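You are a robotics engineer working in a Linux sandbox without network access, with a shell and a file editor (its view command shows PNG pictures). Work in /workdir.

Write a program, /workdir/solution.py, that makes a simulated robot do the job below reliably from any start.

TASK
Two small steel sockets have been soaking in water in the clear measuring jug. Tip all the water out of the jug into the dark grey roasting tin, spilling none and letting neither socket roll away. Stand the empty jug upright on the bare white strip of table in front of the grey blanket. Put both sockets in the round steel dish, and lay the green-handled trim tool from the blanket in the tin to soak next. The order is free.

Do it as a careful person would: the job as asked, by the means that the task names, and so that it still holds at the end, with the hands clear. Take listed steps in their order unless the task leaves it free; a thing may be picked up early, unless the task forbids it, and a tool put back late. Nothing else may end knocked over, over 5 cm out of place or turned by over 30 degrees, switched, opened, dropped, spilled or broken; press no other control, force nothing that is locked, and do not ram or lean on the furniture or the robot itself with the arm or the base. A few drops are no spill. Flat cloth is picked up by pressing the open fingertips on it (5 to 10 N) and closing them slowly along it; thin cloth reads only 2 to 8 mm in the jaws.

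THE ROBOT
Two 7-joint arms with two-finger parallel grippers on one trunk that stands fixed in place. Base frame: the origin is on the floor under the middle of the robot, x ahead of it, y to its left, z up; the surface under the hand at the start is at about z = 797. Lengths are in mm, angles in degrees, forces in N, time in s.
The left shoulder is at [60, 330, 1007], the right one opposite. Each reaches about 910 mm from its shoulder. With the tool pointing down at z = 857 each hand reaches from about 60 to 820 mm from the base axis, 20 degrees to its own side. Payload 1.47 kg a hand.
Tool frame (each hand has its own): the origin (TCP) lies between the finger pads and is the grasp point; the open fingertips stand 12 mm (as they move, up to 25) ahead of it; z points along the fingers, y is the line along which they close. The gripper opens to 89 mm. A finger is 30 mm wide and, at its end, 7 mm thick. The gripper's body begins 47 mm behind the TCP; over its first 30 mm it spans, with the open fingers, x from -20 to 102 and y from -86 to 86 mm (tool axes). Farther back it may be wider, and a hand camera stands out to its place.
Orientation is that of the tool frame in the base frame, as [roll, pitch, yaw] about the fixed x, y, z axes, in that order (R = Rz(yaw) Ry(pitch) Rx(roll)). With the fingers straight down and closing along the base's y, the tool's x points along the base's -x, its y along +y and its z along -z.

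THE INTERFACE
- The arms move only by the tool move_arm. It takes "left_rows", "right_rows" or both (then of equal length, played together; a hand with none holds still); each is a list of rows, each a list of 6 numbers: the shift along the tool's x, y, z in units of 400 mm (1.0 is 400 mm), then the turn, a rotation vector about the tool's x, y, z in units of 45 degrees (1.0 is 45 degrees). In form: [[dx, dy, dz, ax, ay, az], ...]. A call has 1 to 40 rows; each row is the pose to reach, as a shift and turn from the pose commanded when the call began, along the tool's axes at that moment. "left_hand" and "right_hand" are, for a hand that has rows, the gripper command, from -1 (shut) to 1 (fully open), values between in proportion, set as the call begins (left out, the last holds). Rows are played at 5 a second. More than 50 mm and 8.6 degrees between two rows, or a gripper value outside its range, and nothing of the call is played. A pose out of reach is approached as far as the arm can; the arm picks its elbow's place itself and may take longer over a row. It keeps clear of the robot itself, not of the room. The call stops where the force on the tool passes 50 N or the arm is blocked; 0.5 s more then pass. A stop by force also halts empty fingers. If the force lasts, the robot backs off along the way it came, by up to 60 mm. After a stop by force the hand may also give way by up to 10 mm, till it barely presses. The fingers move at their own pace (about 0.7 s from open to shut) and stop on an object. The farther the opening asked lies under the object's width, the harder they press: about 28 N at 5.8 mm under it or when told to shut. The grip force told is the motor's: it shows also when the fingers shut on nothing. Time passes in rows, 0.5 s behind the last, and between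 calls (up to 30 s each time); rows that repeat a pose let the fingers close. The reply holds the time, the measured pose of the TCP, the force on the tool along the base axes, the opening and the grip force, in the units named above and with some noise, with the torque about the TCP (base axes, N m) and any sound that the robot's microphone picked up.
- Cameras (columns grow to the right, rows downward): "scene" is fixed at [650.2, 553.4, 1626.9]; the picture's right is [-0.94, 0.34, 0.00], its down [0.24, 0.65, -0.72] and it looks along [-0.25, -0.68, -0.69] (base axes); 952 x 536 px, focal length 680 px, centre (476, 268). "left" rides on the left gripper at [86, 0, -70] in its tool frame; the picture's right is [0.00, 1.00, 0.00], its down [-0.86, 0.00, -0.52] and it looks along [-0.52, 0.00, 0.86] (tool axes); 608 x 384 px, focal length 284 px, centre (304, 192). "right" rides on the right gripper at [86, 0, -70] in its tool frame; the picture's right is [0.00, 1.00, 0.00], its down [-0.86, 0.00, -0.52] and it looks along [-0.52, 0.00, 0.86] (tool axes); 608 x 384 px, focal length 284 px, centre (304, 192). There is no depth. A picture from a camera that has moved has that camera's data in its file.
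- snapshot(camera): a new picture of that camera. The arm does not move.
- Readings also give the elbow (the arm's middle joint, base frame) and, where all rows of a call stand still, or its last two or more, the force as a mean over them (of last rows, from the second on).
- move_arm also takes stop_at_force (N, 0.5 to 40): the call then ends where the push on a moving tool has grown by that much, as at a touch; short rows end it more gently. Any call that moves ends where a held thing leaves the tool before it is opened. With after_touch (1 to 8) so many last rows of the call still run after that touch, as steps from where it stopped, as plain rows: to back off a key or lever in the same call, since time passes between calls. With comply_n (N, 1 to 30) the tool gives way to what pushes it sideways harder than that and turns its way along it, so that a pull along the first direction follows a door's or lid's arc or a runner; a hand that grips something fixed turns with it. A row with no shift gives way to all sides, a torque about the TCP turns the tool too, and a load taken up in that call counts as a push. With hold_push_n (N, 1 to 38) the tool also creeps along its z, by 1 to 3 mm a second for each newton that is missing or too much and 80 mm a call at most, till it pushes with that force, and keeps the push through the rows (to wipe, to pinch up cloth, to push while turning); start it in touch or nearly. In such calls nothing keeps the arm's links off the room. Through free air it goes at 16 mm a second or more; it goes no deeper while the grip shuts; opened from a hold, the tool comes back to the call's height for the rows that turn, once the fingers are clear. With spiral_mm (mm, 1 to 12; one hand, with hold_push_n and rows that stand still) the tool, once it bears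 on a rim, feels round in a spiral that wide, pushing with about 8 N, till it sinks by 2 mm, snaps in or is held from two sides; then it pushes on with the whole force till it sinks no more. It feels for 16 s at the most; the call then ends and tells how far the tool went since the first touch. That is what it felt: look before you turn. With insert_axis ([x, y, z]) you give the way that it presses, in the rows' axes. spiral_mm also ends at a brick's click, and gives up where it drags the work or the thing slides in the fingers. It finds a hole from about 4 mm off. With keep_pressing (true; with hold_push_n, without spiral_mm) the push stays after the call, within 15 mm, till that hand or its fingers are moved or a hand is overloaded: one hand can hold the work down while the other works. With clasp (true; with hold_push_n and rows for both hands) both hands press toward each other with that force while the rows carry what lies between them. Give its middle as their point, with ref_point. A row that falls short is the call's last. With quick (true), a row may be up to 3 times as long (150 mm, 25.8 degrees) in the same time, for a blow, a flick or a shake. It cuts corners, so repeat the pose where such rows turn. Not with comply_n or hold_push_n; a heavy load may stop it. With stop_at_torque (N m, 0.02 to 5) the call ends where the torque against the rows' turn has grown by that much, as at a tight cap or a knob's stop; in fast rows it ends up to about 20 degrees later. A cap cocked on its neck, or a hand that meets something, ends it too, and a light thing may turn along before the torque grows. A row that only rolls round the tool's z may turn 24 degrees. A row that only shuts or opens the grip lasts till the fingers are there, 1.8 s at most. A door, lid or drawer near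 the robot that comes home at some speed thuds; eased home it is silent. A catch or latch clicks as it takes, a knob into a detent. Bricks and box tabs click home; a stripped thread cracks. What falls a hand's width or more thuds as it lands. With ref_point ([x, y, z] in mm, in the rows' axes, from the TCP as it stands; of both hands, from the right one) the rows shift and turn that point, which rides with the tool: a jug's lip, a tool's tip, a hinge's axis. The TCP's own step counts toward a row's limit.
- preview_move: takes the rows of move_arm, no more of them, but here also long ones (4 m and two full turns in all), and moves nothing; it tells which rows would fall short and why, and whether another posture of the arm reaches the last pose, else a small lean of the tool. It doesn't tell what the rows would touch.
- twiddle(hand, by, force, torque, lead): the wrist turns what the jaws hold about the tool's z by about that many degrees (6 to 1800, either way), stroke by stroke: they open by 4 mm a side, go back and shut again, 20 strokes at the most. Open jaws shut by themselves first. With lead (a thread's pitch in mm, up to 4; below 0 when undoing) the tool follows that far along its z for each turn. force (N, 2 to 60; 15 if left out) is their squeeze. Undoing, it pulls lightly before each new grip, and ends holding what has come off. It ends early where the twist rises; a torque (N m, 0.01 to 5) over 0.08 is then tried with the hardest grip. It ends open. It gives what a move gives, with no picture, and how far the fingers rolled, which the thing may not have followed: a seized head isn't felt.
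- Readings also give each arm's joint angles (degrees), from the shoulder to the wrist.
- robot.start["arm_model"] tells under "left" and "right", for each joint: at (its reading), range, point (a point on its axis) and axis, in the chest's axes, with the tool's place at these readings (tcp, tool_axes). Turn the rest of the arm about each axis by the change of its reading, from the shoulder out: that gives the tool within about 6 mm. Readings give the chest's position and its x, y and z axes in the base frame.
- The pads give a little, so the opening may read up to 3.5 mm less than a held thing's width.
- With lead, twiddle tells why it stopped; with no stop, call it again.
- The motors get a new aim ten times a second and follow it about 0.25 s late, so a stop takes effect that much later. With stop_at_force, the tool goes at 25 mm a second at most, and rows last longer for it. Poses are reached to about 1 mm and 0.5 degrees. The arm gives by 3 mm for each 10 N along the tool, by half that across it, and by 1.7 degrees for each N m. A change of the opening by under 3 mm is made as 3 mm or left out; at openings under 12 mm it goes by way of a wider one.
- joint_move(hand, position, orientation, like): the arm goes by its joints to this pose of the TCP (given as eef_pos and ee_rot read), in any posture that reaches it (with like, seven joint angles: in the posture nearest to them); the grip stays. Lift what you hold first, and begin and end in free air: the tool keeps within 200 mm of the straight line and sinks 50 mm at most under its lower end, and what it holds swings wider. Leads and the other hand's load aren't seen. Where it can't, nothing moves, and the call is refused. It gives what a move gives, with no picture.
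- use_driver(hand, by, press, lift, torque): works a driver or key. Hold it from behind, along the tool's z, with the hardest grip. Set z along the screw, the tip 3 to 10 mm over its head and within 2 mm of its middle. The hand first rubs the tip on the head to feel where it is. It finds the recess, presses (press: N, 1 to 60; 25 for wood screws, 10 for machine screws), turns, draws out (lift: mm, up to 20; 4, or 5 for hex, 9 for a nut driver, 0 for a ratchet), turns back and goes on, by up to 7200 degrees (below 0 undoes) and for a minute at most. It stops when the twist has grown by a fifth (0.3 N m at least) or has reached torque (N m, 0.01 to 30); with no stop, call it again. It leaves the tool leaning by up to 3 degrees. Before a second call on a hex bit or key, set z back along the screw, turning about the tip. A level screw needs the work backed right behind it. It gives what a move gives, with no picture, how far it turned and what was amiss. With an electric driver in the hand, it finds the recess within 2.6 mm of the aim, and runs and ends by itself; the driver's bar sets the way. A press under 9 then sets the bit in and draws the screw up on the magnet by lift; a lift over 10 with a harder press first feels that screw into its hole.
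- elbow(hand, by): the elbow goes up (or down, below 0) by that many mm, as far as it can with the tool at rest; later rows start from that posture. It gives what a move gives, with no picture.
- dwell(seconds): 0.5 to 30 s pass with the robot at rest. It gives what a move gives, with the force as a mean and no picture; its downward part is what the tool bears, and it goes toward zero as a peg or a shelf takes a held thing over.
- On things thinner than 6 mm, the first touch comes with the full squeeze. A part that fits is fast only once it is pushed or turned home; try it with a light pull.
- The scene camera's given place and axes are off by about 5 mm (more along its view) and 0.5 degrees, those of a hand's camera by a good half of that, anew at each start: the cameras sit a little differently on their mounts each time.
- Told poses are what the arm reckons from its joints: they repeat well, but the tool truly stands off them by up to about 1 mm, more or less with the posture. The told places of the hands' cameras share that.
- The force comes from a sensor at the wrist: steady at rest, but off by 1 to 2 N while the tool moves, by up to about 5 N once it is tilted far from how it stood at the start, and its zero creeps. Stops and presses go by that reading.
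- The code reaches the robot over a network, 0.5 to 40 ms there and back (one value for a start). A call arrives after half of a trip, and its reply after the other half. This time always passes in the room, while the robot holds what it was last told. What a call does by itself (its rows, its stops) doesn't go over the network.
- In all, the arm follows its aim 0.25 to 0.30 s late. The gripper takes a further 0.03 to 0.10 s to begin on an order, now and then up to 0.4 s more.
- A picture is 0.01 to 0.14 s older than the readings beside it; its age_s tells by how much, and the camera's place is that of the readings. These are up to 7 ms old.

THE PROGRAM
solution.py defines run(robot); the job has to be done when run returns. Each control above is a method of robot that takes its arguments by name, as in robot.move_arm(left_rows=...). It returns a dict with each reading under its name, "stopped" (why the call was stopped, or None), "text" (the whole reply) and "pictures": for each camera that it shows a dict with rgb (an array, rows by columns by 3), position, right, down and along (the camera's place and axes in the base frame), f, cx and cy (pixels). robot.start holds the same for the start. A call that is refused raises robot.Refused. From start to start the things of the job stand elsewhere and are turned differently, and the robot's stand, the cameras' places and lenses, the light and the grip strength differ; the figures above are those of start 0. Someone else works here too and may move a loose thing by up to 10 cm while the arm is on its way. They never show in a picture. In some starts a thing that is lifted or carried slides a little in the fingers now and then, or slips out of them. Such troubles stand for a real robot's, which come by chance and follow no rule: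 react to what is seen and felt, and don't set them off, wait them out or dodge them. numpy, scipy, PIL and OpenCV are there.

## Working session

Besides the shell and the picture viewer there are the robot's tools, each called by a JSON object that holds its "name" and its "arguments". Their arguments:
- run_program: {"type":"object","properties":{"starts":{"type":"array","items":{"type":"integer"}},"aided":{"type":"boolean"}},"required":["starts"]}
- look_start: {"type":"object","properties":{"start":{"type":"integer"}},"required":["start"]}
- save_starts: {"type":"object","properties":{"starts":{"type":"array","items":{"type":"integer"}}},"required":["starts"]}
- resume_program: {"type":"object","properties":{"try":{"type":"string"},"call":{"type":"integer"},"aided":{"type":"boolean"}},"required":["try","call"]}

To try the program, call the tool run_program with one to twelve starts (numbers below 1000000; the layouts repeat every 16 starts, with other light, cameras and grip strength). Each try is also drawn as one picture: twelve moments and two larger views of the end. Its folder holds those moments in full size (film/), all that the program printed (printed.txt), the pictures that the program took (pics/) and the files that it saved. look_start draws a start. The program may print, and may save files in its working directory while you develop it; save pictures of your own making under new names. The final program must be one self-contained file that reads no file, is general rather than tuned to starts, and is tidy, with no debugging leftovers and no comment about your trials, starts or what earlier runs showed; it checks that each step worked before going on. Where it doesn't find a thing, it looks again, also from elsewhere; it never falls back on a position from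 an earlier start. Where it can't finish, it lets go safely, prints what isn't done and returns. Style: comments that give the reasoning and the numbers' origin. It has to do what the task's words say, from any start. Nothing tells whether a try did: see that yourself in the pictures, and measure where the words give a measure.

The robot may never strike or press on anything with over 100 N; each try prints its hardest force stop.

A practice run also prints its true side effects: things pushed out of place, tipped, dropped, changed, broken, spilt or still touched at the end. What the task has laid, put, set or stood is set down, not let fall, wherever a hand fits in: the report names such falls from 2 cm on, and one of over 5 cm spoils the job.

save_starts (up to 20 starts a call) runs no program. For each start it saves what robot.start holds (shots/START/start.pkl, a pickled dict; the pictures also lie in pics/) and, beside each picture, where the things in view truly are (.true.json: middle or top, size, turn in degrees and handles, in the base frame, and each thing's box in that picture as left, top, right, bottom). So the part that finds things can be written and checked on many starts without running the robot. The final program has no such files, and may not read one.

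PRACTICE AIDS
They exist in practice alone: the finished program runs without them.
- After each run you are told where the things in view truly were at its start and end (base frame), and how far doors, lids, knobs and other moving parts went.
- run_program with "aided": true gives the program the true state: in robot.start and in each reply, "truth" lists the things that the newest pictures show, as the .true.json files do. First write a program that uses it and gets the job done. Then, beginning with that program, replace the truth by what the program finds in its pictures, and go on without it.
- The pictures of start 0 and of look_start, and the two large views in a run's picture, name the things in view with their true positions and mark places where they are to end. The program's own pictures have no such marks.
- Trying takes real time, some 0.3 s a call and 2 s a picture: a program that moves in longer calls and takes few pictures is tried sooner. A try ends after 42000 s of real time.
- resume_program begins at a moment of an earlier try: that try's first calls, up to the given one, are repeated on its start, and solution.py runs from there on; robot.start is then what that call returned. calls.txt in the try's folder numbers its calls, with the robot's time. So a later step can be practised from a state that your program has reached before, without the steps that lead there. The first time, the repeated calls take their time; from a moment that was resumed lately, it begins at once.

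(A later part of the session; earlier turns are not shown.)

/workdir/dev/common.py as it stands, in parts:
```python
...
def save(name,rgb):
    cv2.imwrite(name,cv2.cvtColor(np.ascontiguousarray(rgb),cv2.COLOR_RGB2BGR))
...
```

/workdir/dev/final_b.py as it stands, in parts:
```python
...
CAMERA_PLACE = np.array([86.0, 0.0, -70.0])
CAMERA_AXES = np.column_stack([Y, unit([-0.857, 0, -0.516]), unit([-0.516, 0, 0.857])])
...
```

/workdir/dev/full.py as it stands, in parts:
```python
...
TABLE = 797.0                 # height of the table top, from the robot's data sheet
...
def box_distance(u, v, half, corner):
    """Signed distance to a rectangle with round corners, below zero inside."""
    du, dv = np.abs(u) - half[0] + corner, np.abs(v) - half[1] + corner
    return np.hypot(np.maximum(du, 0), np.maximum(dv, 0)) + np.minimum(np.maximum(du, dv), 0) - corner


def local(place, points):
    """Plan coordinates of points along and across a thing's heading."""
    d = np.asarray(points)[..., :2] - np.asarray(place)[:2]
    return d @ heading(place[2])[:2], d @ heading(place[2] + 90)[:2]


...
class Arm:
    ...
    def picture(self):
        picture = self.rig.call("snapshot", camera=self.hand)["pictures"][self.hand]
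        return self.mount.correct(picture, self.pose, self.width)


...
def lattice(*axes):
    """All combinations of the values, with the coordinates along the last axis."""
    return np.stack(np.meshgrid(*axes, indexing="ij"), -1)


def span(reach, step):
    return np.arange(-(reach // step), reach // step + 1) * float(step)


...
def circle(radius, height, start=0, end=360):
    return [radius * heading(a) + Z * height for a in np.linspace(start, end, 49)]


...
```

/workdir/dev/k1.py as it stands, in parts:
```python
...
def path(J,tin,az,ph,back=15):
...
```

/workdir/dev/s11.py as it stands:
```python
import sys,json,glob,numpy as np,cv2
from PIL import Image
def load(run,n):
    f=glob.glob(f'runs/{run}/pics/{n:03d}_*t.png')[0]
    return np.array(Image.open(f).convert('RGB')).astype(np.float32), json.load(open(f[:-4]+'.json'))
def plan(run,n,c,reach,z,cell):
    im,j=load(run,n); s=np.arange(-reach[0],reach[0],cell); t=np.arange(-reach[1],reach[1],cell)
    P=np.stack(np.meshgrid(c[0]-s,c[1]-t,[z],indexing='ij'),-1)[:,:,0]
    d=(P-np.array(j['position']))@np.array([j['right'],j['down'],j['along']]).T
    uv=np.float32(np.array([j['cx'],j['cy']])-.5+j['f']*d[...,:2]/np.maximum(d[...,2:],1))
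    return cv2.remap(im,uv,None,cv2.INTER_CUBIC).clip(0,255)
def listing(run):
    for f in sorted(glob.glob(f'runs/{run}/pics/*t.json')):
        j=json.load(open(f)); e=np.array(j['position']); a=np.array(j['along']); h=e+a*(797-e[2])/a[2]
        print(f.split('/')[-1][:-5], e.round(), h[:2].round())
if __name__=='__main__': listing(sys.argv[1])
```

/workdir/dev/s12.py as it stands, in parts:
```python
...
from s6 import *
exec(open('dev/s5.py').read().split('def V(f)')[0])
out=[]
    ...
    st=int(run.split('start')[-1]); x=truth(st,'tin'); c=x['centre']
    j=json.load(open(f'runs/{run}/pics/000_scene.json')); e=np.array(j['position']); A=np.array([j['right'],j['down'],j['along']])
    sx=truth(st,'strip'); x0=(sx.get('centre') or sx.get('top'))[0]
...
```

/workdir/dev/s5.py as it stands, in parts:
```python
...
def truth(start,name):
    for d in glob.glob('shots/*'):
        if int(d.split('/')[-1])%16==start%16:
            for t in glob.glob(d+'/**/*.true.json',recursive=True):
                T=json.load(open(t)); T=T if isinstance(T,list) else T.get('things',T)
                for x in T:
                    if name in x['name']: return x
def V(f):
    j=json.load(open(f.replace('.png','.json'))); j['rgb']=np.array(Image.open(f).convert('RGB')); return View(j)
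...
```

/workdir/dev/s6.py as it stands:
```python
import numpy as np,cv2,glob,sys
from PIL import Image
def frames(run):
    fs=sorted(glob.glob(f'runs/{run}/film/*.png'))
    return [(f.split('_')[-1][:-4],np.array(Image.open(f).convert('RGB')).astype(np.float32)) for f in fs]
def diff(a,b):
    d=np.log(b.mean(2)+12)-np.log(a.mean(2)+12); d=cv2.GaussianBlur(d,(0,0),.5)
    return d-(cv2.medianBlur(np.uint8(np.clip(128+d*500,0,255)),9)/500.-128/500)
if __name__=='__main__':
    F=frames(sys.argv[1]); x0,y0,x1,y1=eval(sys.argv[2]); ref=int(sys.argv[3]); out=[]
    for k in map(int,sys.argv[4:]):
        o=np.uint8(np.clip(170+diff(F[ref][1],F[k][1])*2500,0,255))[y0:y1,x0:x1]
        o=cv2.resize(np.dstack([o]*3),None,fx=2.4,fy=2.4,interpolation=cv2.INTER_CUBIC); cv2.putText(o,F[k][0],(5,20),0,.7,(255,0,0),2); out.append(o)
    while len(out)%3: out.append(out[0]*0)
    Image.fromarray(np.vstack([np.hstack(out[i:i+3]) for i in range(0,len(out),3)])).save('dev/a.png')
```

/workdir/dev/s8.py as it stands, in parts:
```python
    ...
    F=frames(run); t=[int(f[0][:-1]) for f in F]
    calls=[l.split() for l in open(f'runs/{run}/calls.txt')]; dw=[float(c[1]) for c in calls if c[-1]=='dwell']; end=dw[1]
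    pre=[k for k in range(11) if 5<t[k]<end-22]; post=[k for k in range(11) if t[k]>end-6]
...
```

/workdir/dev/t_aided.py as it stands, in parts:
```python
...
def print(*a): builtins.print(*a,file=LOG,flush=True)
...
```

View /workdir/dev/a.png

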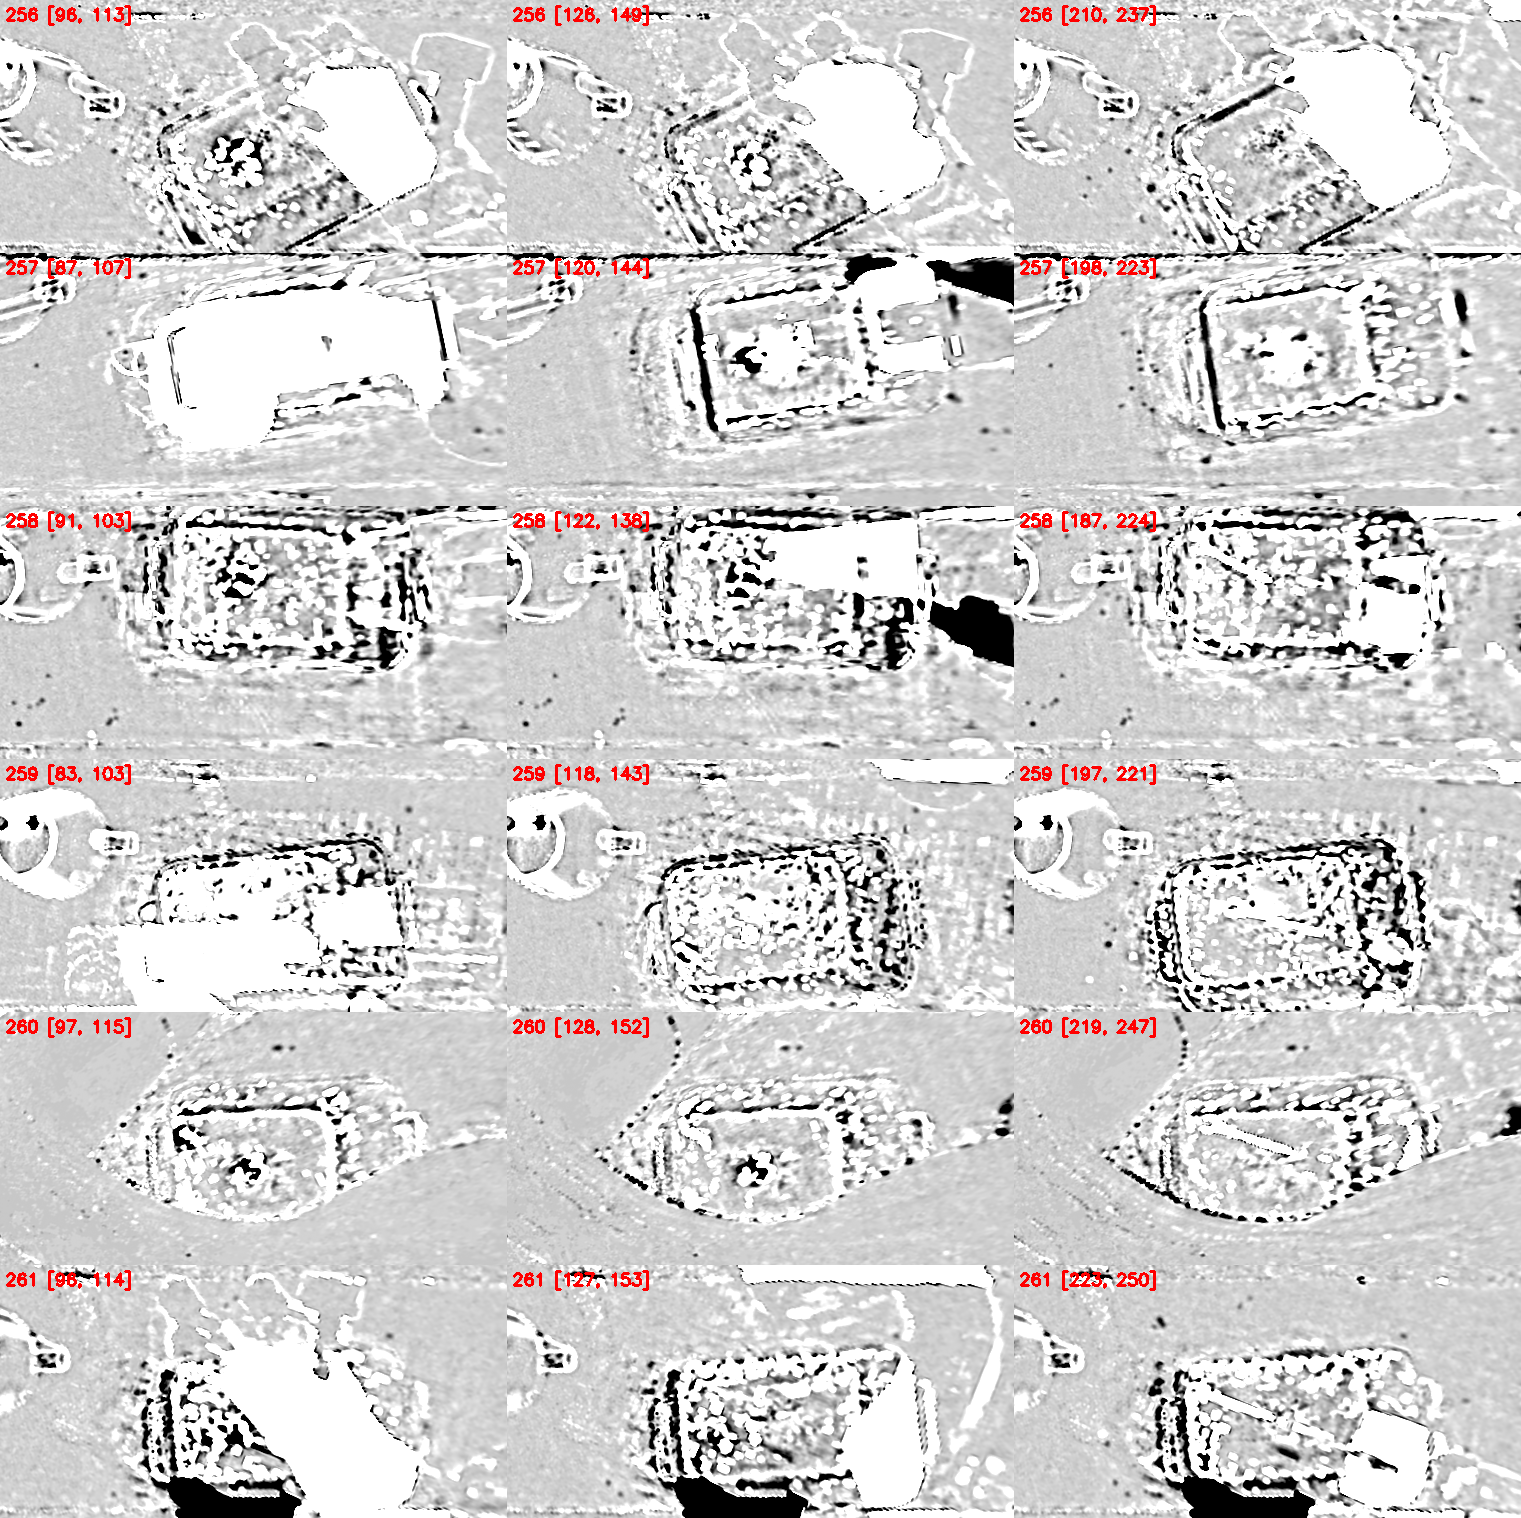

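```bash
cd /workdir; cat > dev/s13.py <<'E'
import sys; sys.path.insert(0,'dev')
from s11 import *
from scipy import ndimage
exec(open('dev/s5.py').read().split('def V(f)')[0])
rows=[]
for run in sys.argv[1:]:
    st=int(run.split('start')[-1]); x=truth(st,'tin'); c=np.array(x['centre'][:2]); tin=np.array([c[0],c[1],x['yaw']])
    sx=truth(st,'strip'); x0=(sx.get('centre') or sx.get('top'))[0]
    snaps=[float(l.split()[1]) for l in open(f'runs/{run}/calls.txt') if l.split()[-1]=='snapshot']
    fs=[f for f in sorted(glob.glob(f'runs/{run}/pics/*t.json')) if '000_' not in f]
    assert len(fs)==len(snaps)
    sel=[]
    for f,t in zip(fs,snaps):
        e=np.array(json.load(open(f))['position'])
        if abs(e[2]-1137)<6 and np.linalg.norm(e[:2]-c)<8: sel.append((int(f.split('/')[-1][:3]),t))
    def hp(n):
        g=np.log(plan(run,n,(x0,c[1]),(165,340),797,1.).mean(2)+12).astype(np.float32)
        return cv2.GaussianBlur(g,(0,0),1.3)-cv2.GaussianBlur(g,(0,0),3.5), g
    H=[hp(n) for n,_ in sel]
    P=np.stack(np.meshgrid(x0-np.arange(-165,165),c[1]-np.arange(-340,340),indexing='ij'),-1)
    ok=np.all([g>np.percentile(g,90)-.45 for _,g in H],0)&(box_distance(*local(tin,P),(150*1.18,102*1.18),40)>2)
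    ok=ndimage.binary_erosion(ok,iterations=7)
    D=np.array([h-H[0][0] for h,_ in H[1:]])
    sd=1.48*np.median(np.abs(D[-1][ok]))
    last=D[-3:].mean(0); s2=1.48*np.median(np.abs(last[ok]))
    pk=(last==ndimage.minimum_filter(last,7))&(last<-3.7*s2)&ok
    print(st,'times',[round(t) for _,t in sel],'sd',round(sd,4),round(s2,4),'area',ok.sum(),'peaks',pk.sum())
    first=[]
    for i,j in zip(*np.nonzero(pk)):
        a=D[:,i,j]; best=min(range(len(a)),key=lambda k:(a[:k]**2).sum()+((a[k:]-a[k:].mean())**2).sum())
        first.append(best); 
    print('   first seen in interval:',np.bincount(first,minlength=len(D)))
    o=np.dstack([np.uint8(np.clip(180+last/s2*22,0,255))*ok]*3).copy()
    for (i,j),k in zip(zip(*np.nonzero(pk)),first): cv2.circle(o,(int(j),int(i)),7,(255,0,0),1); cv2.putText(o,str(k),(int(j)+8,int(i)),0,.4,(0,0,255),1)
    cv2.putText(o,str(st),(300,160),0,.7,(255,255,0),2); rows.append(o)
while len(rows)%2: rows.append(rows[0]*0)
Image.fromarray(np.vstack([np.hstack(rows[i:i+2]) for i in range(0,len(rows),2)])).save('dev/a.png')
E
python3 dev/s13.py 025_start256 025_start257 025_start258 025_start259 025_start260 025_start261; python3 -c "
import json,glob
d=json.load(open(glob.glob('shots/0/**/*scene*.true.json',recursive=True)[0]))
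print(json.dumps(d)[:1800])"
```

```text
256 times [33, 116, 163, 216, 226, 259, 272] sd 0.007 0.0059 area 94282 peaks 43
   first seen in interval: [27  4  9  2  1  0]
257 times [35, 123, 167, 211, 243, 258] sd 0.0047 0.0037 area 87177 peaks 18
   first seen in interval: [13  3  2  0  0]
258 times [33, 117, 159, 201, 232, 246] sd 0.0039 0.0034 area 90311 peaks 56
   first seen in interval: [20 14 18  3  1]
259 times [33, 118, 159, 203, 235, 249] sd 0.0054 0.0039 area 91702 peaks 71
   first seen in interval: [59  6  4  2  0]
260 times [35, 118, 164, 207, 226, 260, 274] sd 0.0064 0.005 area 86672 peaks 33
   first seen in interval: [26  5  1  0  1  0]
261 times [34, 116, 171, 223, 261, 280] sd 0.0041 0.0036 area 93860 peaks 76
   first seen in interval: [64  2  7  3  0]
{"time_s": 0.0, "things": [{"name": "measuring jug", "centre": [450.0, 155.0, 869.0], "size": [173.0, 120.0, 145.0], "yaw": -90.0, "tilt": 0, "foot_top_z": [797.0, 942.0], "handles": [[450.0, 75.0, 877.0]], "box": [477, 382, 582, 536]}, {"name": "roasting tin", "centre": [365.0, -187.0, 822.0], "size": [340.0, 200.0, 50.0], "yaw": -62.0, "tilt": 0, "foot_top_z": [797.0, 847.0], "handles": [[287.0, -40.0, 844.0], [443.0, -335.0, 844.0]], "box": [391, 215, 589, 357]}, {"name": "bare table strip", "top": [375.0, -250.0, 797.0], "size": [1540.0, 270.0], "yaw": -90.0}, {"name": "17 mm socket", "centre": [470.0, 150.0, 815.0], "size": [24.0, 21.0, 28.0], "yaw": -90.0, "tilt": 0, "foot_top_z": [801.0, 829.0], "box": [497, 473, 511, 490]}, {"name": "steel parts dish", "centre": [640.0, -20.0, 821.0], "size": [150.0, 146.0, 42.0], "yaw": -90.0, "tilt": 0, "foot_top_z": [800.0, 842.0], "box": [288, 364, 398, 461]}, {"name": "trim clip tool", "centre": [686.0, -202.0, 813.0], "size": [146.0, 222.0, 30.0], "yaw": -90.0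, "tilt": 2, "foot_top_z": [794.0, 832.0], "box": [223, 283, 355, 388]}]}
```

View /workdir/dev/a.png

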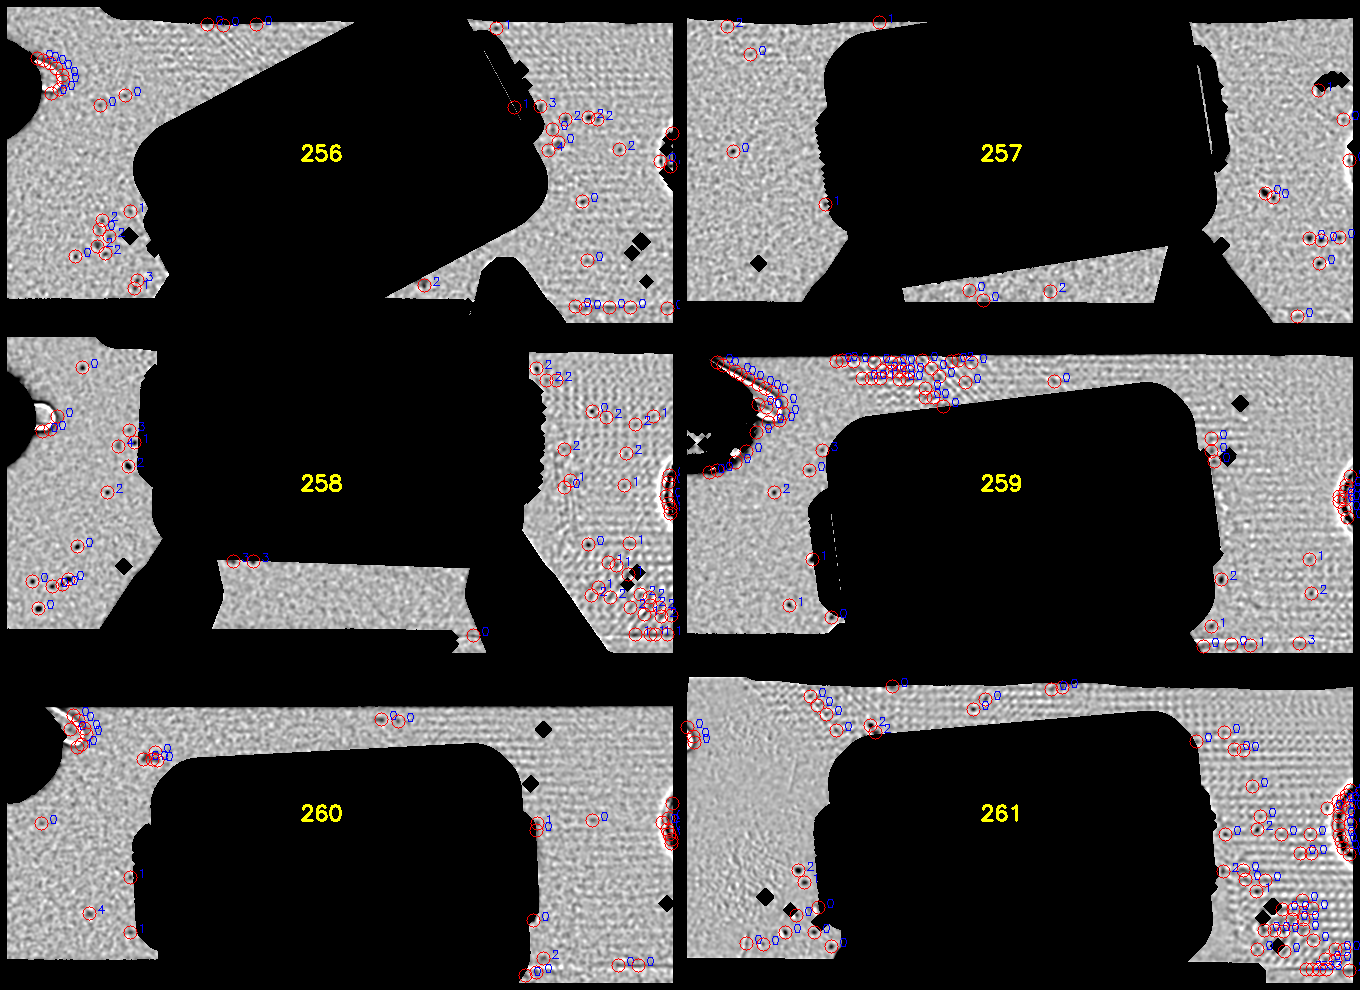

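```bash
cd /workdir; cat > dev/r_head.py <<'E'
import numpy as np, pickle
from scipy.spatial.transform import Rotation
Z=np.array([0,0,1.])
class H:
    def __init__(s,robot): s.r=robot; s.last=dict(robot.start); s.k=0
    def call(s,name,**a):
        s.last={**s.last,**getattr(s.r,name)(**a)}; return s.last
    def pose(s,h='right'): return np.array(s.last[h+'_eef_pos'],float),Rotation.from_euler('xyz',s.last[h+'_ee_rot'],degrees=True).as_matrix()
    def move(s,p,step,r=None,h='right',opening=None,deg=7,**o):
        p0,r0=s.pose(h); sp=np.zeros(3) if r is None else Rotation.from_matrix(r0.T@r).as_rotvec(degrees=True)
        n=int(np.ceil(max(np.linalg.norm(p-p0)/step,np.linalg.norm(sp)/deg,1e-3)))
        rows=[np.r_[r0.T@(p-p0)*k/n/400,sp*k/n/45].tolist() for k in range(1,n+1)]
        if opening is not None: o[h+'_hand']=2*opening/89-1
        return s.call('move_arm',**{h+'_rows':rows},**o)
    def grip(s,w,n=4):
        return s.call('move_arm',right_rows=[[0]*6]*n,right_hand=2*w/89-1)
    def shots(s,name,cams=(('scene',5),('right',2))):
        d={}
        for c,n in cams:
            ps=[s.call('snapshot',camera=c)['pictures'][c] for _ in range(n)]
            d[c]={**{k:ps[0][k] for k in ('position','right','down','along','f','cx','cy')},'rgb':np.mean([p['rgb'] for p in ps],0).astype(np.float16)}
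        pickle.dump(d,open(f's{s.k:02d}_{name}.pkl','wb')); s.k+=1
        print(name,s.last['clock'],s.last['right_eef_pos'],s.last['right_width'],s.last['right_contact_force'])
E
cat dev/r_head.py > solution.py; cat >> solution.py <<'E'
def run(robot):
    h=H(robot); p,r=h.pose(); g=np.array([p[0],p[1],827.]); print(h.last['right_ee_rot'])
    h.shots('start')
    h.call('dwell',seconds=2); h.shots('dwell')
    h.move(g+Z*2,3.5,stop_at_force=5) ; h.move(g,3.5); h.shots('down')
    h.grip(0); h.shots('shut')
    h.move(g+Z*15,15); h.shots('lift15')
    h.move(g+Z*85,15); h.shots('lift85')
    h.call('dwell',seconds=2); h.shots('dwell')
    h.move(np.array([560,-50,915.]),22); h.shots('carried')
E
```

```text
(no output)
```

{"name": "resume_program", "arguments": {"try": "025_start256", "call": 87}}

```text
start 256: the program ran to its end; ended at 195 s after 64 calls; force stops 0; side effects: socket is still touched; picture: runs/026_start256/film.png
truly, at the start (base frame, mm): measuring jug middle [450.0, 155.0, 869.0], turned -90.0 degrees; roasting tin middle [365.0, -187.0, 822.0], turned -62.0 degrees; bare table strip top [375.0, -250.0, 797.0], turned -90.0 degrees; 17 mm socket middle [470.0, 150.0, 815.0], turned -90.0 degrees; steel parts dish middle [640.0, -20.0, 821.0], turned -90.0 degrees; trim clip tool middle [686.0, -202.0, 813.0], turned -90.0 degrees
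truly, at the end (base frame, mm): measuring jug middle [381.0, -570.0, 869.0], turned -87.0 degrees; roasting tin middle [365.0, -187.0, 822.0], turned -62.0 degrees; bare table strip top [375.0, -250.0, 797.0], turned -90.0 degrees; 17 mm socket middle [627.0, -28.0, 824.0], turned 41.0 degrees; steel parts dish middle [640.0, -20.0, 821.0], turned -90.0 degrees; 19 mm socket middle [557.0, -47.0, 901.0], turned 43.0 degrees; trim clip tool middle [686.0, -202.0, 813.0], turned -90.0 degrees; flashlight middle [706.0, -148.0, 817.0], turned -58.0 degrees; lockout tail cap middle [773.0, -105.0, 813.0], turned to 0.0 degrees (shut 0.0, open 90.0); 13 mm hex socket middle [757.0, -217.0, 813.0], turned 110.0 degrees; star-drive screw middle [753.0, -262.0, 806.0], turned -152.0 degrees; star-drive screw middle [742.0, -279.0, 806.0], turned -163.0 degrees; rusty hex screw middle [749.0, -289.0, 806.0], turned -172.0 degrees; wire brush middle [775.0, 210.0, 817.0], turned -86.0 degrees; E6 star socket middle [851.0, -172.0, 809.0], turned 99.0 degrees; rusty hex screw middle [756.0, -298.0, 806.0], turned -171.0 degrees
truly, parts that move: lockout tail cap turns from 0 (shut) to 90 (open) degrees: 0 at the start, 0 to 0 on the way, 0 at the end; near second captive bolt slides from 0 (shut) to 10 (open) mm: -0 at the start, -0 to -0 on the way, -0 at the end; near left captive bolt slides from 0 (shut) to 10 (open) mm: -0 at the start, -0 to -0 on the way, -0 at the end; pliers handle turns from 0 (shut) to 22 (open) degrees: -0 at the start, -0 to -0 on the way, -0 at the end; swivel drive turns from -10 (shut) to 115 (open) degrees: 0 at the start, 0 to 0 on the way, 0 at the end
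[-180.0, 0.2, -44.9]
start 176.2 [338.5, -153.1, 886.7] 54.0 [0.1, -0.1, 0.1]
dwell 179.0 [338.5, -153.0, 887.0] 54.0 [0.1, -0.1, 0.3]
down 183.9 [338.4, -152.6, 827.6] 54.0 [0.4, -0.2, 0.1]
shut 185.8 [338.4, -152.6, 827.6] 26.0 [0.4, -0.2, 0.2]
lift15 186.8 [338.9, -153.9, 841.7] 26.0 [0.5, -0.1, -0.2]
lift85 188.5 [338.6, -153.1, 912.4] 26.0 [0.4, 0.1, 0.1]
dwell 191.2 [338.6, -153.0, 912.1] 26.0 [0.3, 0.0, 0.1]
carried 194.4 [560.0, -49.3, 915.4] 26.0 [0.4, 0.0, 0.3]
```

```bash
cd /workdir; ls runs/026_start256 | tr '\n' ' '; cat > dev/s14.py <<'E'
import sys,glob,pickle; sys.path.insert(0,'dev')
from s6 import *
run=sys.argv[1]; box=eval(sys.argv[2]); fs=sorted(glob.glob(f'runs/{run}/s[0-9]*.pkl'))
S=[pickle.load(open(f,'rb'))['scene']['rgb'].astype(np.float32) for f in fs]
out=[]
x0,y0,x1,y1=box
for k in range(1,len(S)+1):
    a,b=(S[k-1],S[k]) if k<len(S) else (S[0],S[-1])
    o=np.uint8(np.clip(170+diff(a,b)*2200,0,255))[y0:y1,x0:x1]
    o=cv2.resize(np.dstack([o]*3),None,fx=1.7,fy=1.7,interpolation=cv2.INTER_CUBIC); cv2.putText(o,fs[k].split('/')[-1][:-4] if k<len(S) else 'all',(5,20),0,.7,(255,0,0),2); out.append(o)
while len(out)%3: out.append(out[0]*0)
Image.fromarray(np.vstack([np.hstack(out[i:i+3]) for i in range(0,len(out),3)])).save('dev/a.png')
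E
python3 dev/s14.py 026_start256 "(330,130,680,440)"
```

```text
calls.txt film film.png pics printed.txt s00_start.pkl s01_dwell.pkl s02_down.pkl s03_shut.pkl s04_lift15.pkl s05_lift85.pkl s06_dwell.pkl s07_carried.pkl solution.py 
```

View /workdir/dev/a.png

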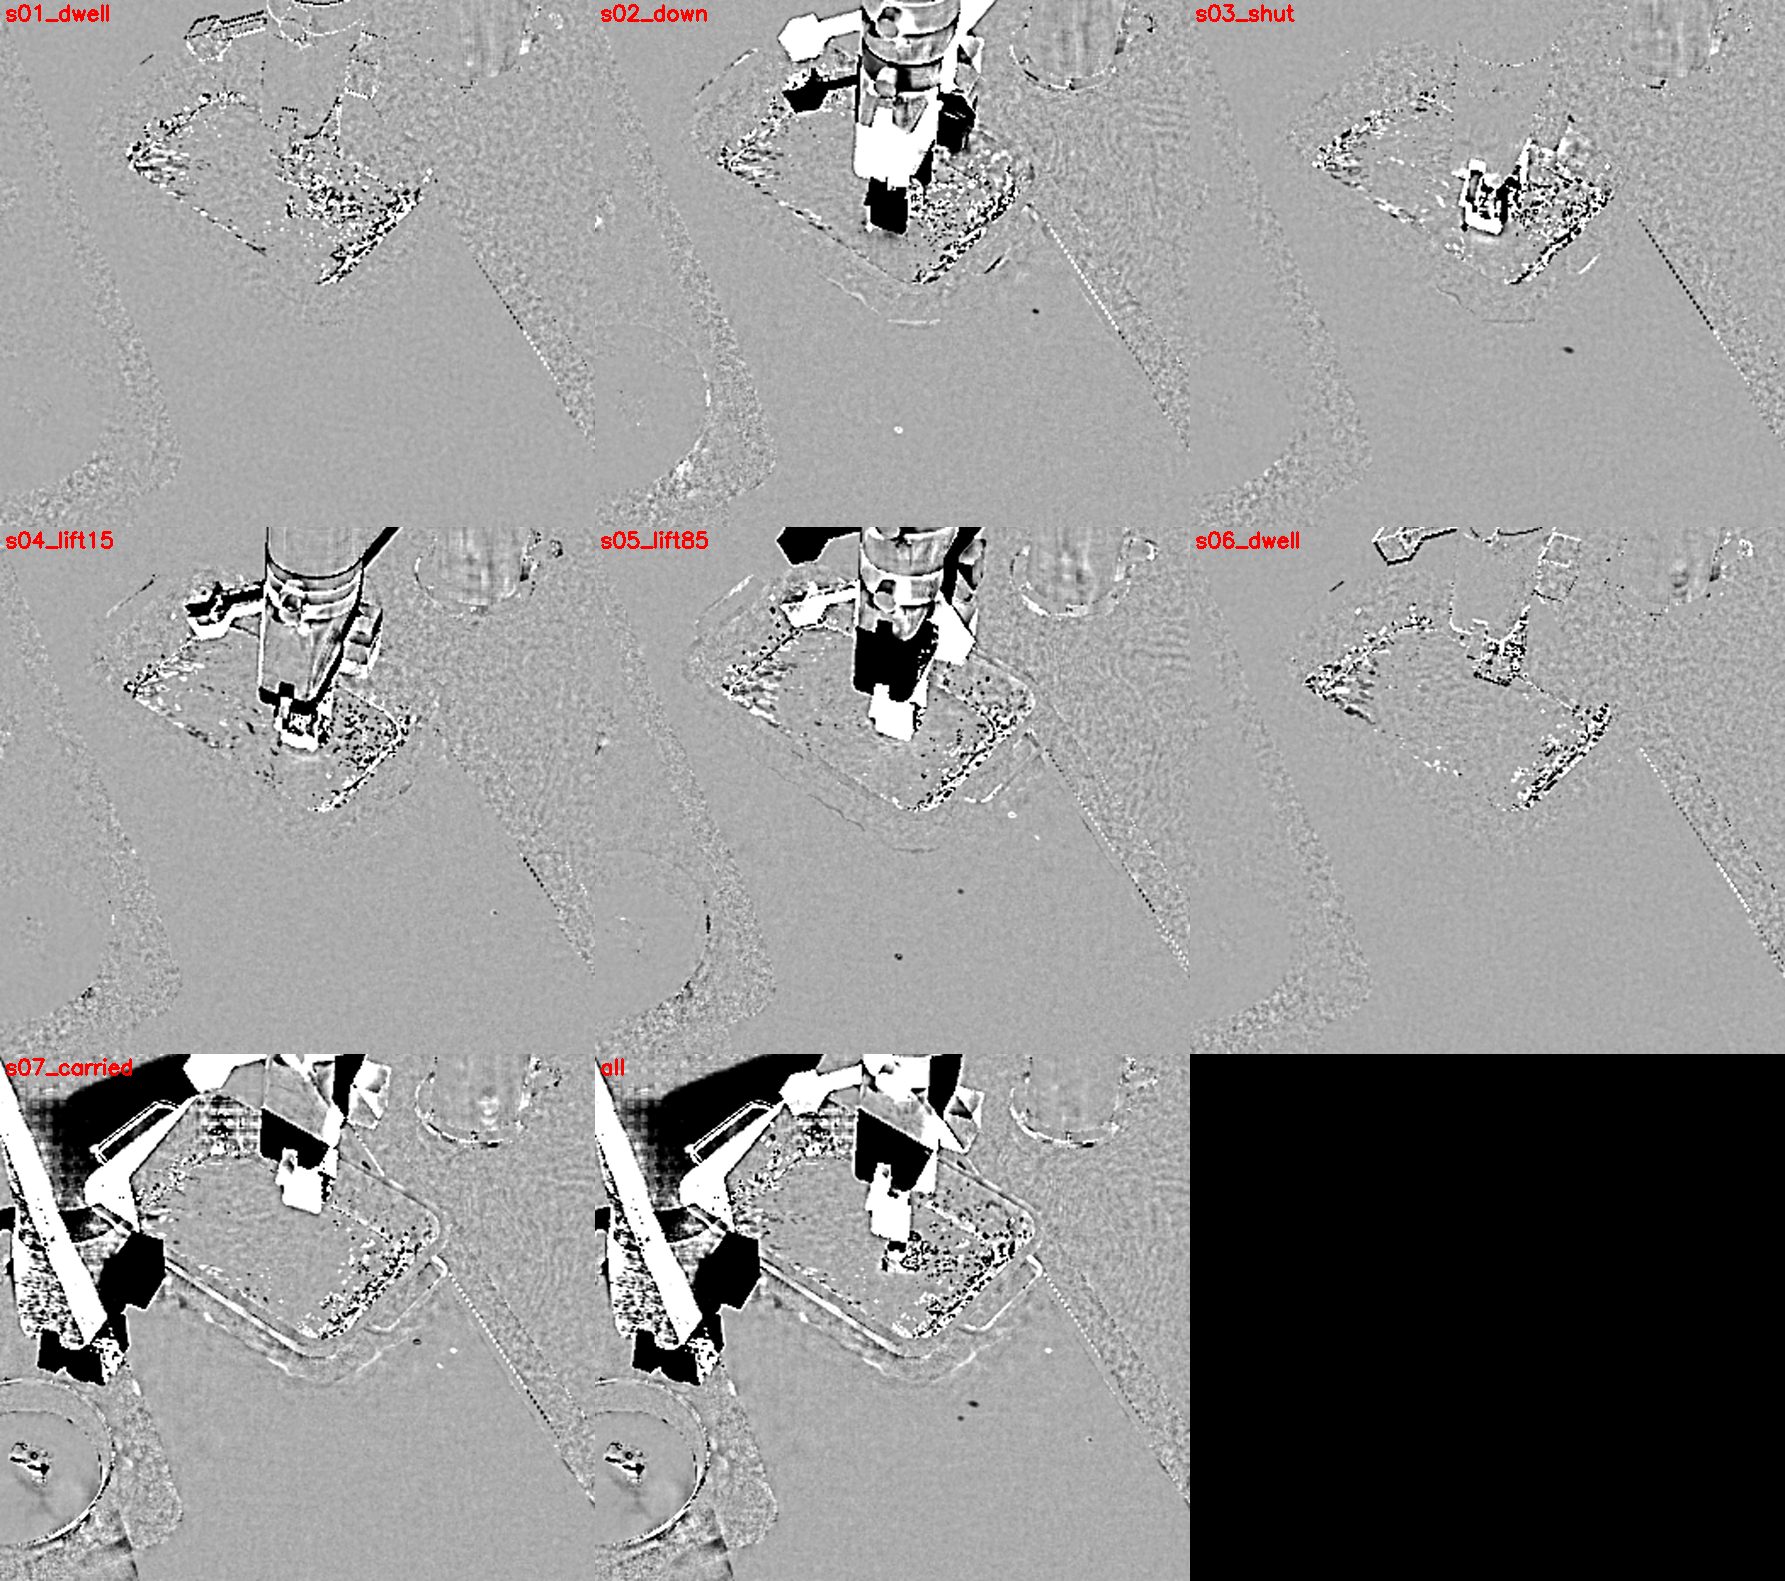

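```bash
cd /workdir; cp dev/final_b.py solution.py; cat runs/025_start258/calls.txt | tr '\n' ';' | sed 's/ s move_arm/m/g; s/ s snapshot/ SNAP/g'; echo; for r in 014_start177 020_start241; do tail -1 runs/$r/calls.txt; done; cat dev/wrap.py; cat dev/x_gap.py | head -40; cat dev/mkdev.sh; ls dev/x_*; cat dev/x_short.py
```

```text
1 3.1 s joint_move;2 9.3m;3 9.3 SNAP;4 11.9m;5 11.9 SNAP;6 15.2m;7 15.2 SNAP;8 32.9m;9 32.9 SNAP;10 36.9m;11 36.9 SNAP;12 42.4m;13 42.4 SNAP;14 45.0m;15 46.3 s dwell;16 46.3 SNAP;17 51.2m;18 53.0m;19 55.7m;20 60.5m;21 60.5 SNAP;22 66.3m;23 73.8m;24 82.4m;25 83.1m;26 85.6 s dwell;27 91.3m;28 92.6 s dwell;29 96.8m;30 98.2m;31 102.5m;32 104.3m;33 105.8m;34 107.0m;35 108.7m;36 108.7 SNAP;37 113.3m;38 113.3 SNAP;39 114.6m;40 116.8m;41 116.8 SNAP;42 118.9m;43 118.9 SNAP;44 120.1m;45 122.1m;46 122.1 SNAP;47 123.3m;48 125.0m;49 125.0 SNAP;50 126.6m;51 128.1m;52 129.8 s joint_move;53 131.7m;54 131.7 SNAP;55 136.0m;56 137.8m;57 139.7m;58 142.9m;59 142.9 SNAP;60 144.1m;61 148.4m;62 149.9m;63 151.5m;64 153.0m;65 155.2m;66 155.2 SNAP;67 156.4m;68 158.6m;69 158.6 SNAP;70 160.8m;71 160.8 SNAP;72 162.0m;73 164.0m;74 164.0 SNAP;75 165.2m;76 166.9m;77 166.9 SNAP;78 168.4m;79 172.4m;80 172.4 SNAP;81 176.5m;82 178.3m;83 180.2m;84 185.4m;85 185.4 SNAP;86 186.6m;87 190.8m;88 192.3m;89 193.9m;90 195.6m;91 198.0m;92 198.0 SNAP;93 199.2m;94 201.4m;95 201.4 SNAP;96 204.2m;97 204.2 SNAP;98 207.1m;99 207.1 SNAP;100 211.3m;101 212.8m;102 215.2m;103 218.2m;104 218.2 SNAP;105 219.9m;106 224.2m;107 226.1m;108 227.7m;109 229.3m;110 232.2m;111 232.2 SNAP;112 234.5m;113 234.5 SNAP;114 237.4m;115 237.4 SNAP;116 242.2m;117 242.2 SNAP;118 243.4m;119 245.6m;120 245.6 SNAP;121 247.6m;122 247.6 SNAP;
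393 622.5 s move_arm
123 269.1 s snapshot


# ================= development logging (not part of the final program)
import pickle as _pk, time as _time, sys as _sys
np.set_printoptions(suppress=True, linewidth=170, precision=1)
_S = dict(n=0, rig=None, t0=_time.process_time())
import builtins as _b
def _log(*a):
    with open('log.txt', 'a') as f:
        _b.print(f"[{_S['rig'].last['clock']:.0f}s cpu{_time.process_time()-_S['t0']:.0f}]" if _S['rig'] else '', *a, file=f)
def print(*a):
    _log('!!', *a); _b.print(*[str(x)[:150] for x in a])
_picture = Arm.picture
def _pic(self):
    _S['rig'] = self.rig
    v = _picture(self)
    f = _sys._getframe(1); names = []
    while f and len(names) < 4:
        if f.f_code.co_name not in ('<listcomp>', '<genexpr>', 'look', '_w', 'attempt', 'run'): names.append(f.f_code.co_name)
        f = f.f_back
    tag = '-'.join(n for n in names[:2] if not n.startswith('<'))
    _pk.dump(dict(rgb=np.uint8(v.rgb), position=v.eye, right=v.axes[0], down=v.axes[1], along=v.axes[2], f=v.f, cx=v.centre[0]+.5, cy=v.centre[1]+.5,
                  pose=v.pose, width=v.width, hand=self.hand, places={t.name: p for t, p in self.rig.places.items()}), open(f"w{_S['n']:02d}_{tag}.pkl", 'wb'))
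    _log('pic', _S['n'], tag, self.hand, 'tcp', v.pose[0]); _S['n'] += 1
    return v
Arm.picture = _pic
_fit = Thing.fit
def _f(self, view, centre, reach, headings, least):
    r = _fit(self, view, centre, reach, headings, least); _log('   fit', self.name, reach, r[0], f'{r[1]:.2f}'); return r
Thing.fit = _f
_si = sockets_in
def sockets_in(image, points, allowed, *a):
    r = _si(image, points, allowed, *a)
    disc = np.float32(gap(level((0, 0), 13, 0, 1), (0, 0)) < 13.5)
    sc = cv2.filter2D(np.float32(image), -1, disc / disc.sum()) * allowed
    _log('   sockets', _sys._getframe(1).f_code.co_name, [(p.round().tolist(), round(float(sc.ravel()[gap(points, p).argmin()]), 2)) for p in r], f'max {sc.max():.2f}'); return r
_call = Rig.call
def _c(self, name, **a):
    _S['rig'] = self
    r = _call(self, name, **a)
    if name == 'joint_move' or r.get('stopped') or 'right_hand' in a or 'left_hand' in a or name == 'dwell':
        h = 'left' if 'left_rows' in a or a.get('hand') == 'left' else 'right'
        _log('  ', name, h, np.array(r[h + '_eef_pos']), 'w', r[h + '_width'], 'F', np.array(r[h + '_contact_force']), r.get('stopped') or '')
    return r
Rig.call = _c
def _trace(cls, name):
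    f = getattr(cls, name)
    def _w(self, *a, **k):
        _log('>', name)
        return f(self, *a, **k)
    setattr(cls, name, _w)
for _n in ('jug_step', 'socket_step', 'tool_step', 'take', 'bring', 'set_down', 'let_go', 'pour'): _trace(Job, _n)

def _pour(self, arm, unloaded, gripped):
    way = self.bring(arm, TIN, self.pouring_ways)
    arm.move(*way[1:6], step=12, degrees=3)
    p, r = way[5]; dw = gripped - arm.width
    fwd = unit(at(r @ JUG_HAND.T @ Z, 0))
    t = arm.feel(raised((p, r), -24), 3, 1.0); a = p[2] - arm.pose[0][2]; f = arm.reading('contact_force')
    arm.move((p, r), step=8)
    t2 = arm.feel((p - fwd * 45, r), 3, 1.2); b = (p - arm.pose[0]) @ fwd; f2 = arm.reading('contact_force')
    arm.move((p, r), step=8)
    print(f'dw {dw:.1f} down {t} {a:.1f} (12 planned) F{f} back {t2} {b:.1f} F{f2} w {gripped - arm.width:.1f}')
    arm.move(*way[1:5][::-1], step=25, degrees=6)
    self.empty = True; self.pours = 2
Job.pour = _pour
def run(robot):
    job = Job(robot); job.attempt(job.survey)
    def once():
        job.jug_step(); return True
    job.attempt(once)
    for k in range(1):
        tin, _ = job.find(TIN)
        dish, view = job.find(DISH, TABLE + 290, (-90, -50))
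        job.close_look(dish, DISH_FLOOR, 70, lambda points: gap(points, dish) < 50)
        tin, _ = job.find(TIN)
    print('looks done')
cd /workdir/dev; sh mk.sh; cat full.py wrap.py $1 > /workdir/solution.py
dev/x_gap.py
dev/x_pour.py
dev/x_pour2.py
dev/x_relay.py
dev/x_short.py
dev/x_sockdrop.py
dev/x_stray.py
dev/x_tooldrop.py

_move = Arm.move
def _mv(self, *poses, **k):
    q0 = self.reading("joint angles"); p0 = self.pose
    pred = self.room_from_here(list(poses))
    rows_ = route([self.pose, *poses], k.get('step', 35), k.get('degrees', 7))
    rows = [np.r_[p0[1].T @ (p - p0[0]) / 400, Rotation.from_matrix(p0[1].T @ r).as_rotvec(degrees=True) / 45].tolist() for p, r in rows_[:40]]
    pv = self.rig.robot.preview_move(**{f"{self.hand}_rows": rows})
    try:
        _move(self, *poses, **k)
        _log('   move ok', self.hand, 'room', round(float(pred), 1), 'q', self.reading("joint angles"), 'tcp', self.pose[0], '|', pv['text'][:200].replace('\n', ' '))
    except Trouble as t:
        _log('   MOVE FAILED', t, 'room', round(float(pred), 1), '\n q0', q0, 'p0', p0[0], '\n q1', self.reading("joint angles"), 'p1', self.pose[0], 'aim', poses[-1][0], 'ang', angle_between(self.pose[1], poses[-1][1]),
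             '\n PREVIEW', pv['text'], '\n TEXT', self.rig.last['text'])
        raise
Arm.move = _mv
def run(robot):
    job = Job(robot); job.attempt(job.survey)
    for k in range(2):
        try:
            tin, _ = job.find(TIN)
            dish, view = job.find(DISH, TABLE + 290, (-90, -50))
            job.close_look(dish, DISH_FLOOR, 70, lambda points: gap(points, dish) < 50)
            tin, _ = job.find(TIN)
        except Trouble as t:
            print(t)
```

```bash
cd /workdir; python3 - <<'E'
import json,numpy as np
exec(open('dev/final_b.py').read().split('class View')[0])
j=json.load(open('runs/025_start256/pics/105_right.json'))
r=np.array([j['right'],j['down'],j['along']]).T@CAMERA_AXES.T; r=Rotation.from_matrix(r); p=np.array(j['position'])-r.as_matrix()@CAMERA_PLACE
print(p.round(1).tolist(), r.as_euler('xyz',degrees=True).round(1).tolist())
open('solution.py','w').write(open('dev/r_head.py').read()+f'''
OBS=np.array({(p+[0,0,25]).round(1).tolist()}),Rotation.from_euler('xyz',{r.as_euler('xyz',degrees=True).round(1).tolist()},degrees=True).as_matrix()
CAMS=(('scene',5),('right',5))
def run(robot):
    h=H(robot); p,r=h.pose(); g=np.array([p[0],p[1],827.])
    def observe(name):
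        h.move(OBS[0],30,OBS[1]); h.move(OBS[0],30,OBS[1]); h.shots(name,CAMS)
    def cycles(up,n):
        h.move(p,30,r)
        for k in range(n):
            h.move(g+Z*(up+15),12); h.move(g+Z*up,3.5); h.grip(0,3); print(h.last['right_width'],h.last['right_eef_pos'])
            h.move(g+Z*(up+20),15); h.move(g+Z*(up+.5),5); h.grip(54,2)
        h.move(p,20)
    observe('start')
    h.call('dwell',seconds=26); observe('lying')
    cycles(5,4); observe('high')
    cycles(0,4); observe('low')
    h.move(p,30,r); h.move(g+Z*5,8); h.grip(0,3); h.move(p,15); observe('out')
    h.call('dwell',seconds=26); observe('empty')
''')
E
```

```text
[303.4, -193.5, 955.1] [-177.5, -26.6, -1.4]
```

{"name": "resume_program", "arguments": {"try": "025_start256", "call": 87}}

```text
start 256: the simulator could not run this start; take another
```

```bash
cd /workdir; cp dev/final_b.py solution.py; ls runs | tail -2
```

```text
026_start256
027_start256
```

```bash
cd /workdir; ls -la runs/027_start256; cat runs/027_start256/printed.txt 2>/dev/null; tail -5 runs/027_start256/calls.txt; uptime; free -g
```

```text
total 4384
drwxr-xr-x  4 agent agent    4096 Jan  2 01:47 .
drwxr-xr-x 97 agent agent    4096 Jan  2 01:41 ..
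drwxr-xr-x  2 agent agent    4096 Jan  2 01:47 .link
drwxr-xr-x  2 agent agent    4096 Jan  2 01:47 pics
-rw-r--r--  1 agent agent      57 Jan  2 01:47 printed.txt
-rw-r--r--  1 agent agent 4463290 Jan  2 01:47 s00_start.pkl
-rw-r--r--  1 agent agent    2334 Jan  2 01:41 solution.py
start 179.1 [304.0, -193.8, 981.1] 54.0 [0.5, -0.2, 0.5]
 02:27:49 up 11:18,  0 users,  load average: 0.00, 0.00, 0.00
               total        used        free      shared  buff/cache   available
Mem:               3           0           3           0           0           3
Swap:              0           0           0tail: cannot open 'runs/027_start256/calls.txt' for reading: No such file or directory
```

```bash
cd /workdir; cat > dev/s15.py <<'E'
import sys,json; sys.path.insert(0,'dev')
from s6 import *
from scipy import ndimage
exec(open('dev/s5.py').read().split('def V(f)')[0])
rows=[]
for run in sys.argv[1:]:
    st=int(run.split('start')[-1]); x=truth(st,'tin'); c=x['centre']
    j=json.load(open(f'runs/{run}/pics/000_scene.json')); e=np.array(j['position']); A=np.array([j['right'],j['down'],j['along']])
    sx=truth(st,'strip'); x0=(sx.get('centre') or sx.get('top'))[0]
    pts=np.array([x0,c[1]+240,TABLE])+lattice(-span(150,1.1),-span(110,1.1),[0])[:,:,0]
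    d=(pts-e)@A.T; uv=np.float32((np.array([j['cx'],j['cy']])+j['f']*d[...,:2]/d[...,2:])*640/952+[0,20]-.5)
    F=frames(run); t=[int(f[0][:-1]) for f in F]; out=[]
    for b in range(3,11):
        w=np.median([diff(F[a][1],F[b][1]) for a in (0,1,2)],0)
        o=cv2.remap(np.float32(w),uv,None,cv2.INTER_CUBIC); o=np.dstack([np.uint8(np.clip(215+o*5000,0,255))]*3).copy()
        cv2.putText(o,f'{st} {t[b]}',(5,15),0,.55,(255,0,0),2); o[:,-1]=(0,0,255); o[-1]=(0,0,255); out.append(o)
    rows.append(np.hstack(out))
    L=[l.split() for l in open(f'runs/{run}/calls.txt')]; T=np.array([float(l[1]) for l in L]); dt=np.diff(T)
    print(st,'descents end at',[T[i+1] for i in range(1,len(dt)-1) if L[i][-1]=='snapshot' and 3.8<dt[i]<5 and 1.3<dt[i+1]<2 and L[i+2][-1]=='move_arm'],t)
Image.fromarray(np.vstack(rows)).save('dev/a.png')
E
python3 dev/s15.py 025_start256 025_start257 025_start258 025_start259 025_start261; cat dev/x_sockdrop.py
```

```text
256 descents end at [np.float64(51.6), np.float64(133.0), np.float64(180.6), np.float64(236.8)] [0, 33, 52, 73, 96, 113, 126, 149, 176, 210, 237, 274]
257 descents end at [np.float64(56.3), np.float64(140.4), np.float64(185.0), np.float64(221.4)] [0, 35, 50, 72, 87, 107, 120, 144, 164, 198, 223, 260]
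258 descents end at [np.float64(51.2), np.float64(136.0), np.float64(176.5), np.float64(211.3)] [0, 15, 51, 66, 91, 103, 122, 138, 165, 187, 224, 248]
259 descents end at [np.float64(54.0), np.float64(134.8), np.float64(177.4), np.float64(213.6)] [0, 33, 48, 68, 83, 103, 118, 143, 161, 197, 221, 251]
261 descents end at [np.float64(52.0), np.float64(198.0), np.float64(235.9)] [0, 34, 52, 73, 96, 114, 127, 153, 184, 223, 250, 282]

import os as _os
_start = int(_os.getcwd().split('start')[-1])
_share = {193: 1.0, 194: 0.5, 195: 0.62, 196: 0.4}[_start]
_F = dict(n=0)
_bring = Job.bring
def _br(self, arm, goal, ways):
    if goal is DISH and _F['n'] == 0:
        _F['n'] += 1
        way = max(ways(self.places[goal]), key=lambda way: min(arm.room_from_here(way), Arm.AMPLE - 4))
        r = route([arm.pose, way[0]], 22, 5)
        if _share < 1:
            free = [p for p in r if TIN.distance(self.places[TIN], p[0]) > 25 and DISH.distance(self.places[DISH], p[0]) > 25]
            r = [free[int(len(free) * _share)]] if free else r
        arm.move(r[-1], step=22, degrees=5)
        arm.grip(50); arm.grip(0)
        raise Trouble('forced drop')
    return _bring(self, arm, goal, ways)
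Job.bring = _br
def run(robot):
    job = Job(robot); job.attempt(job.survey); job.TRIES = 5
    print(job.attempt(job.jug_step))
    print(job.attempt(job.socket_step))
```

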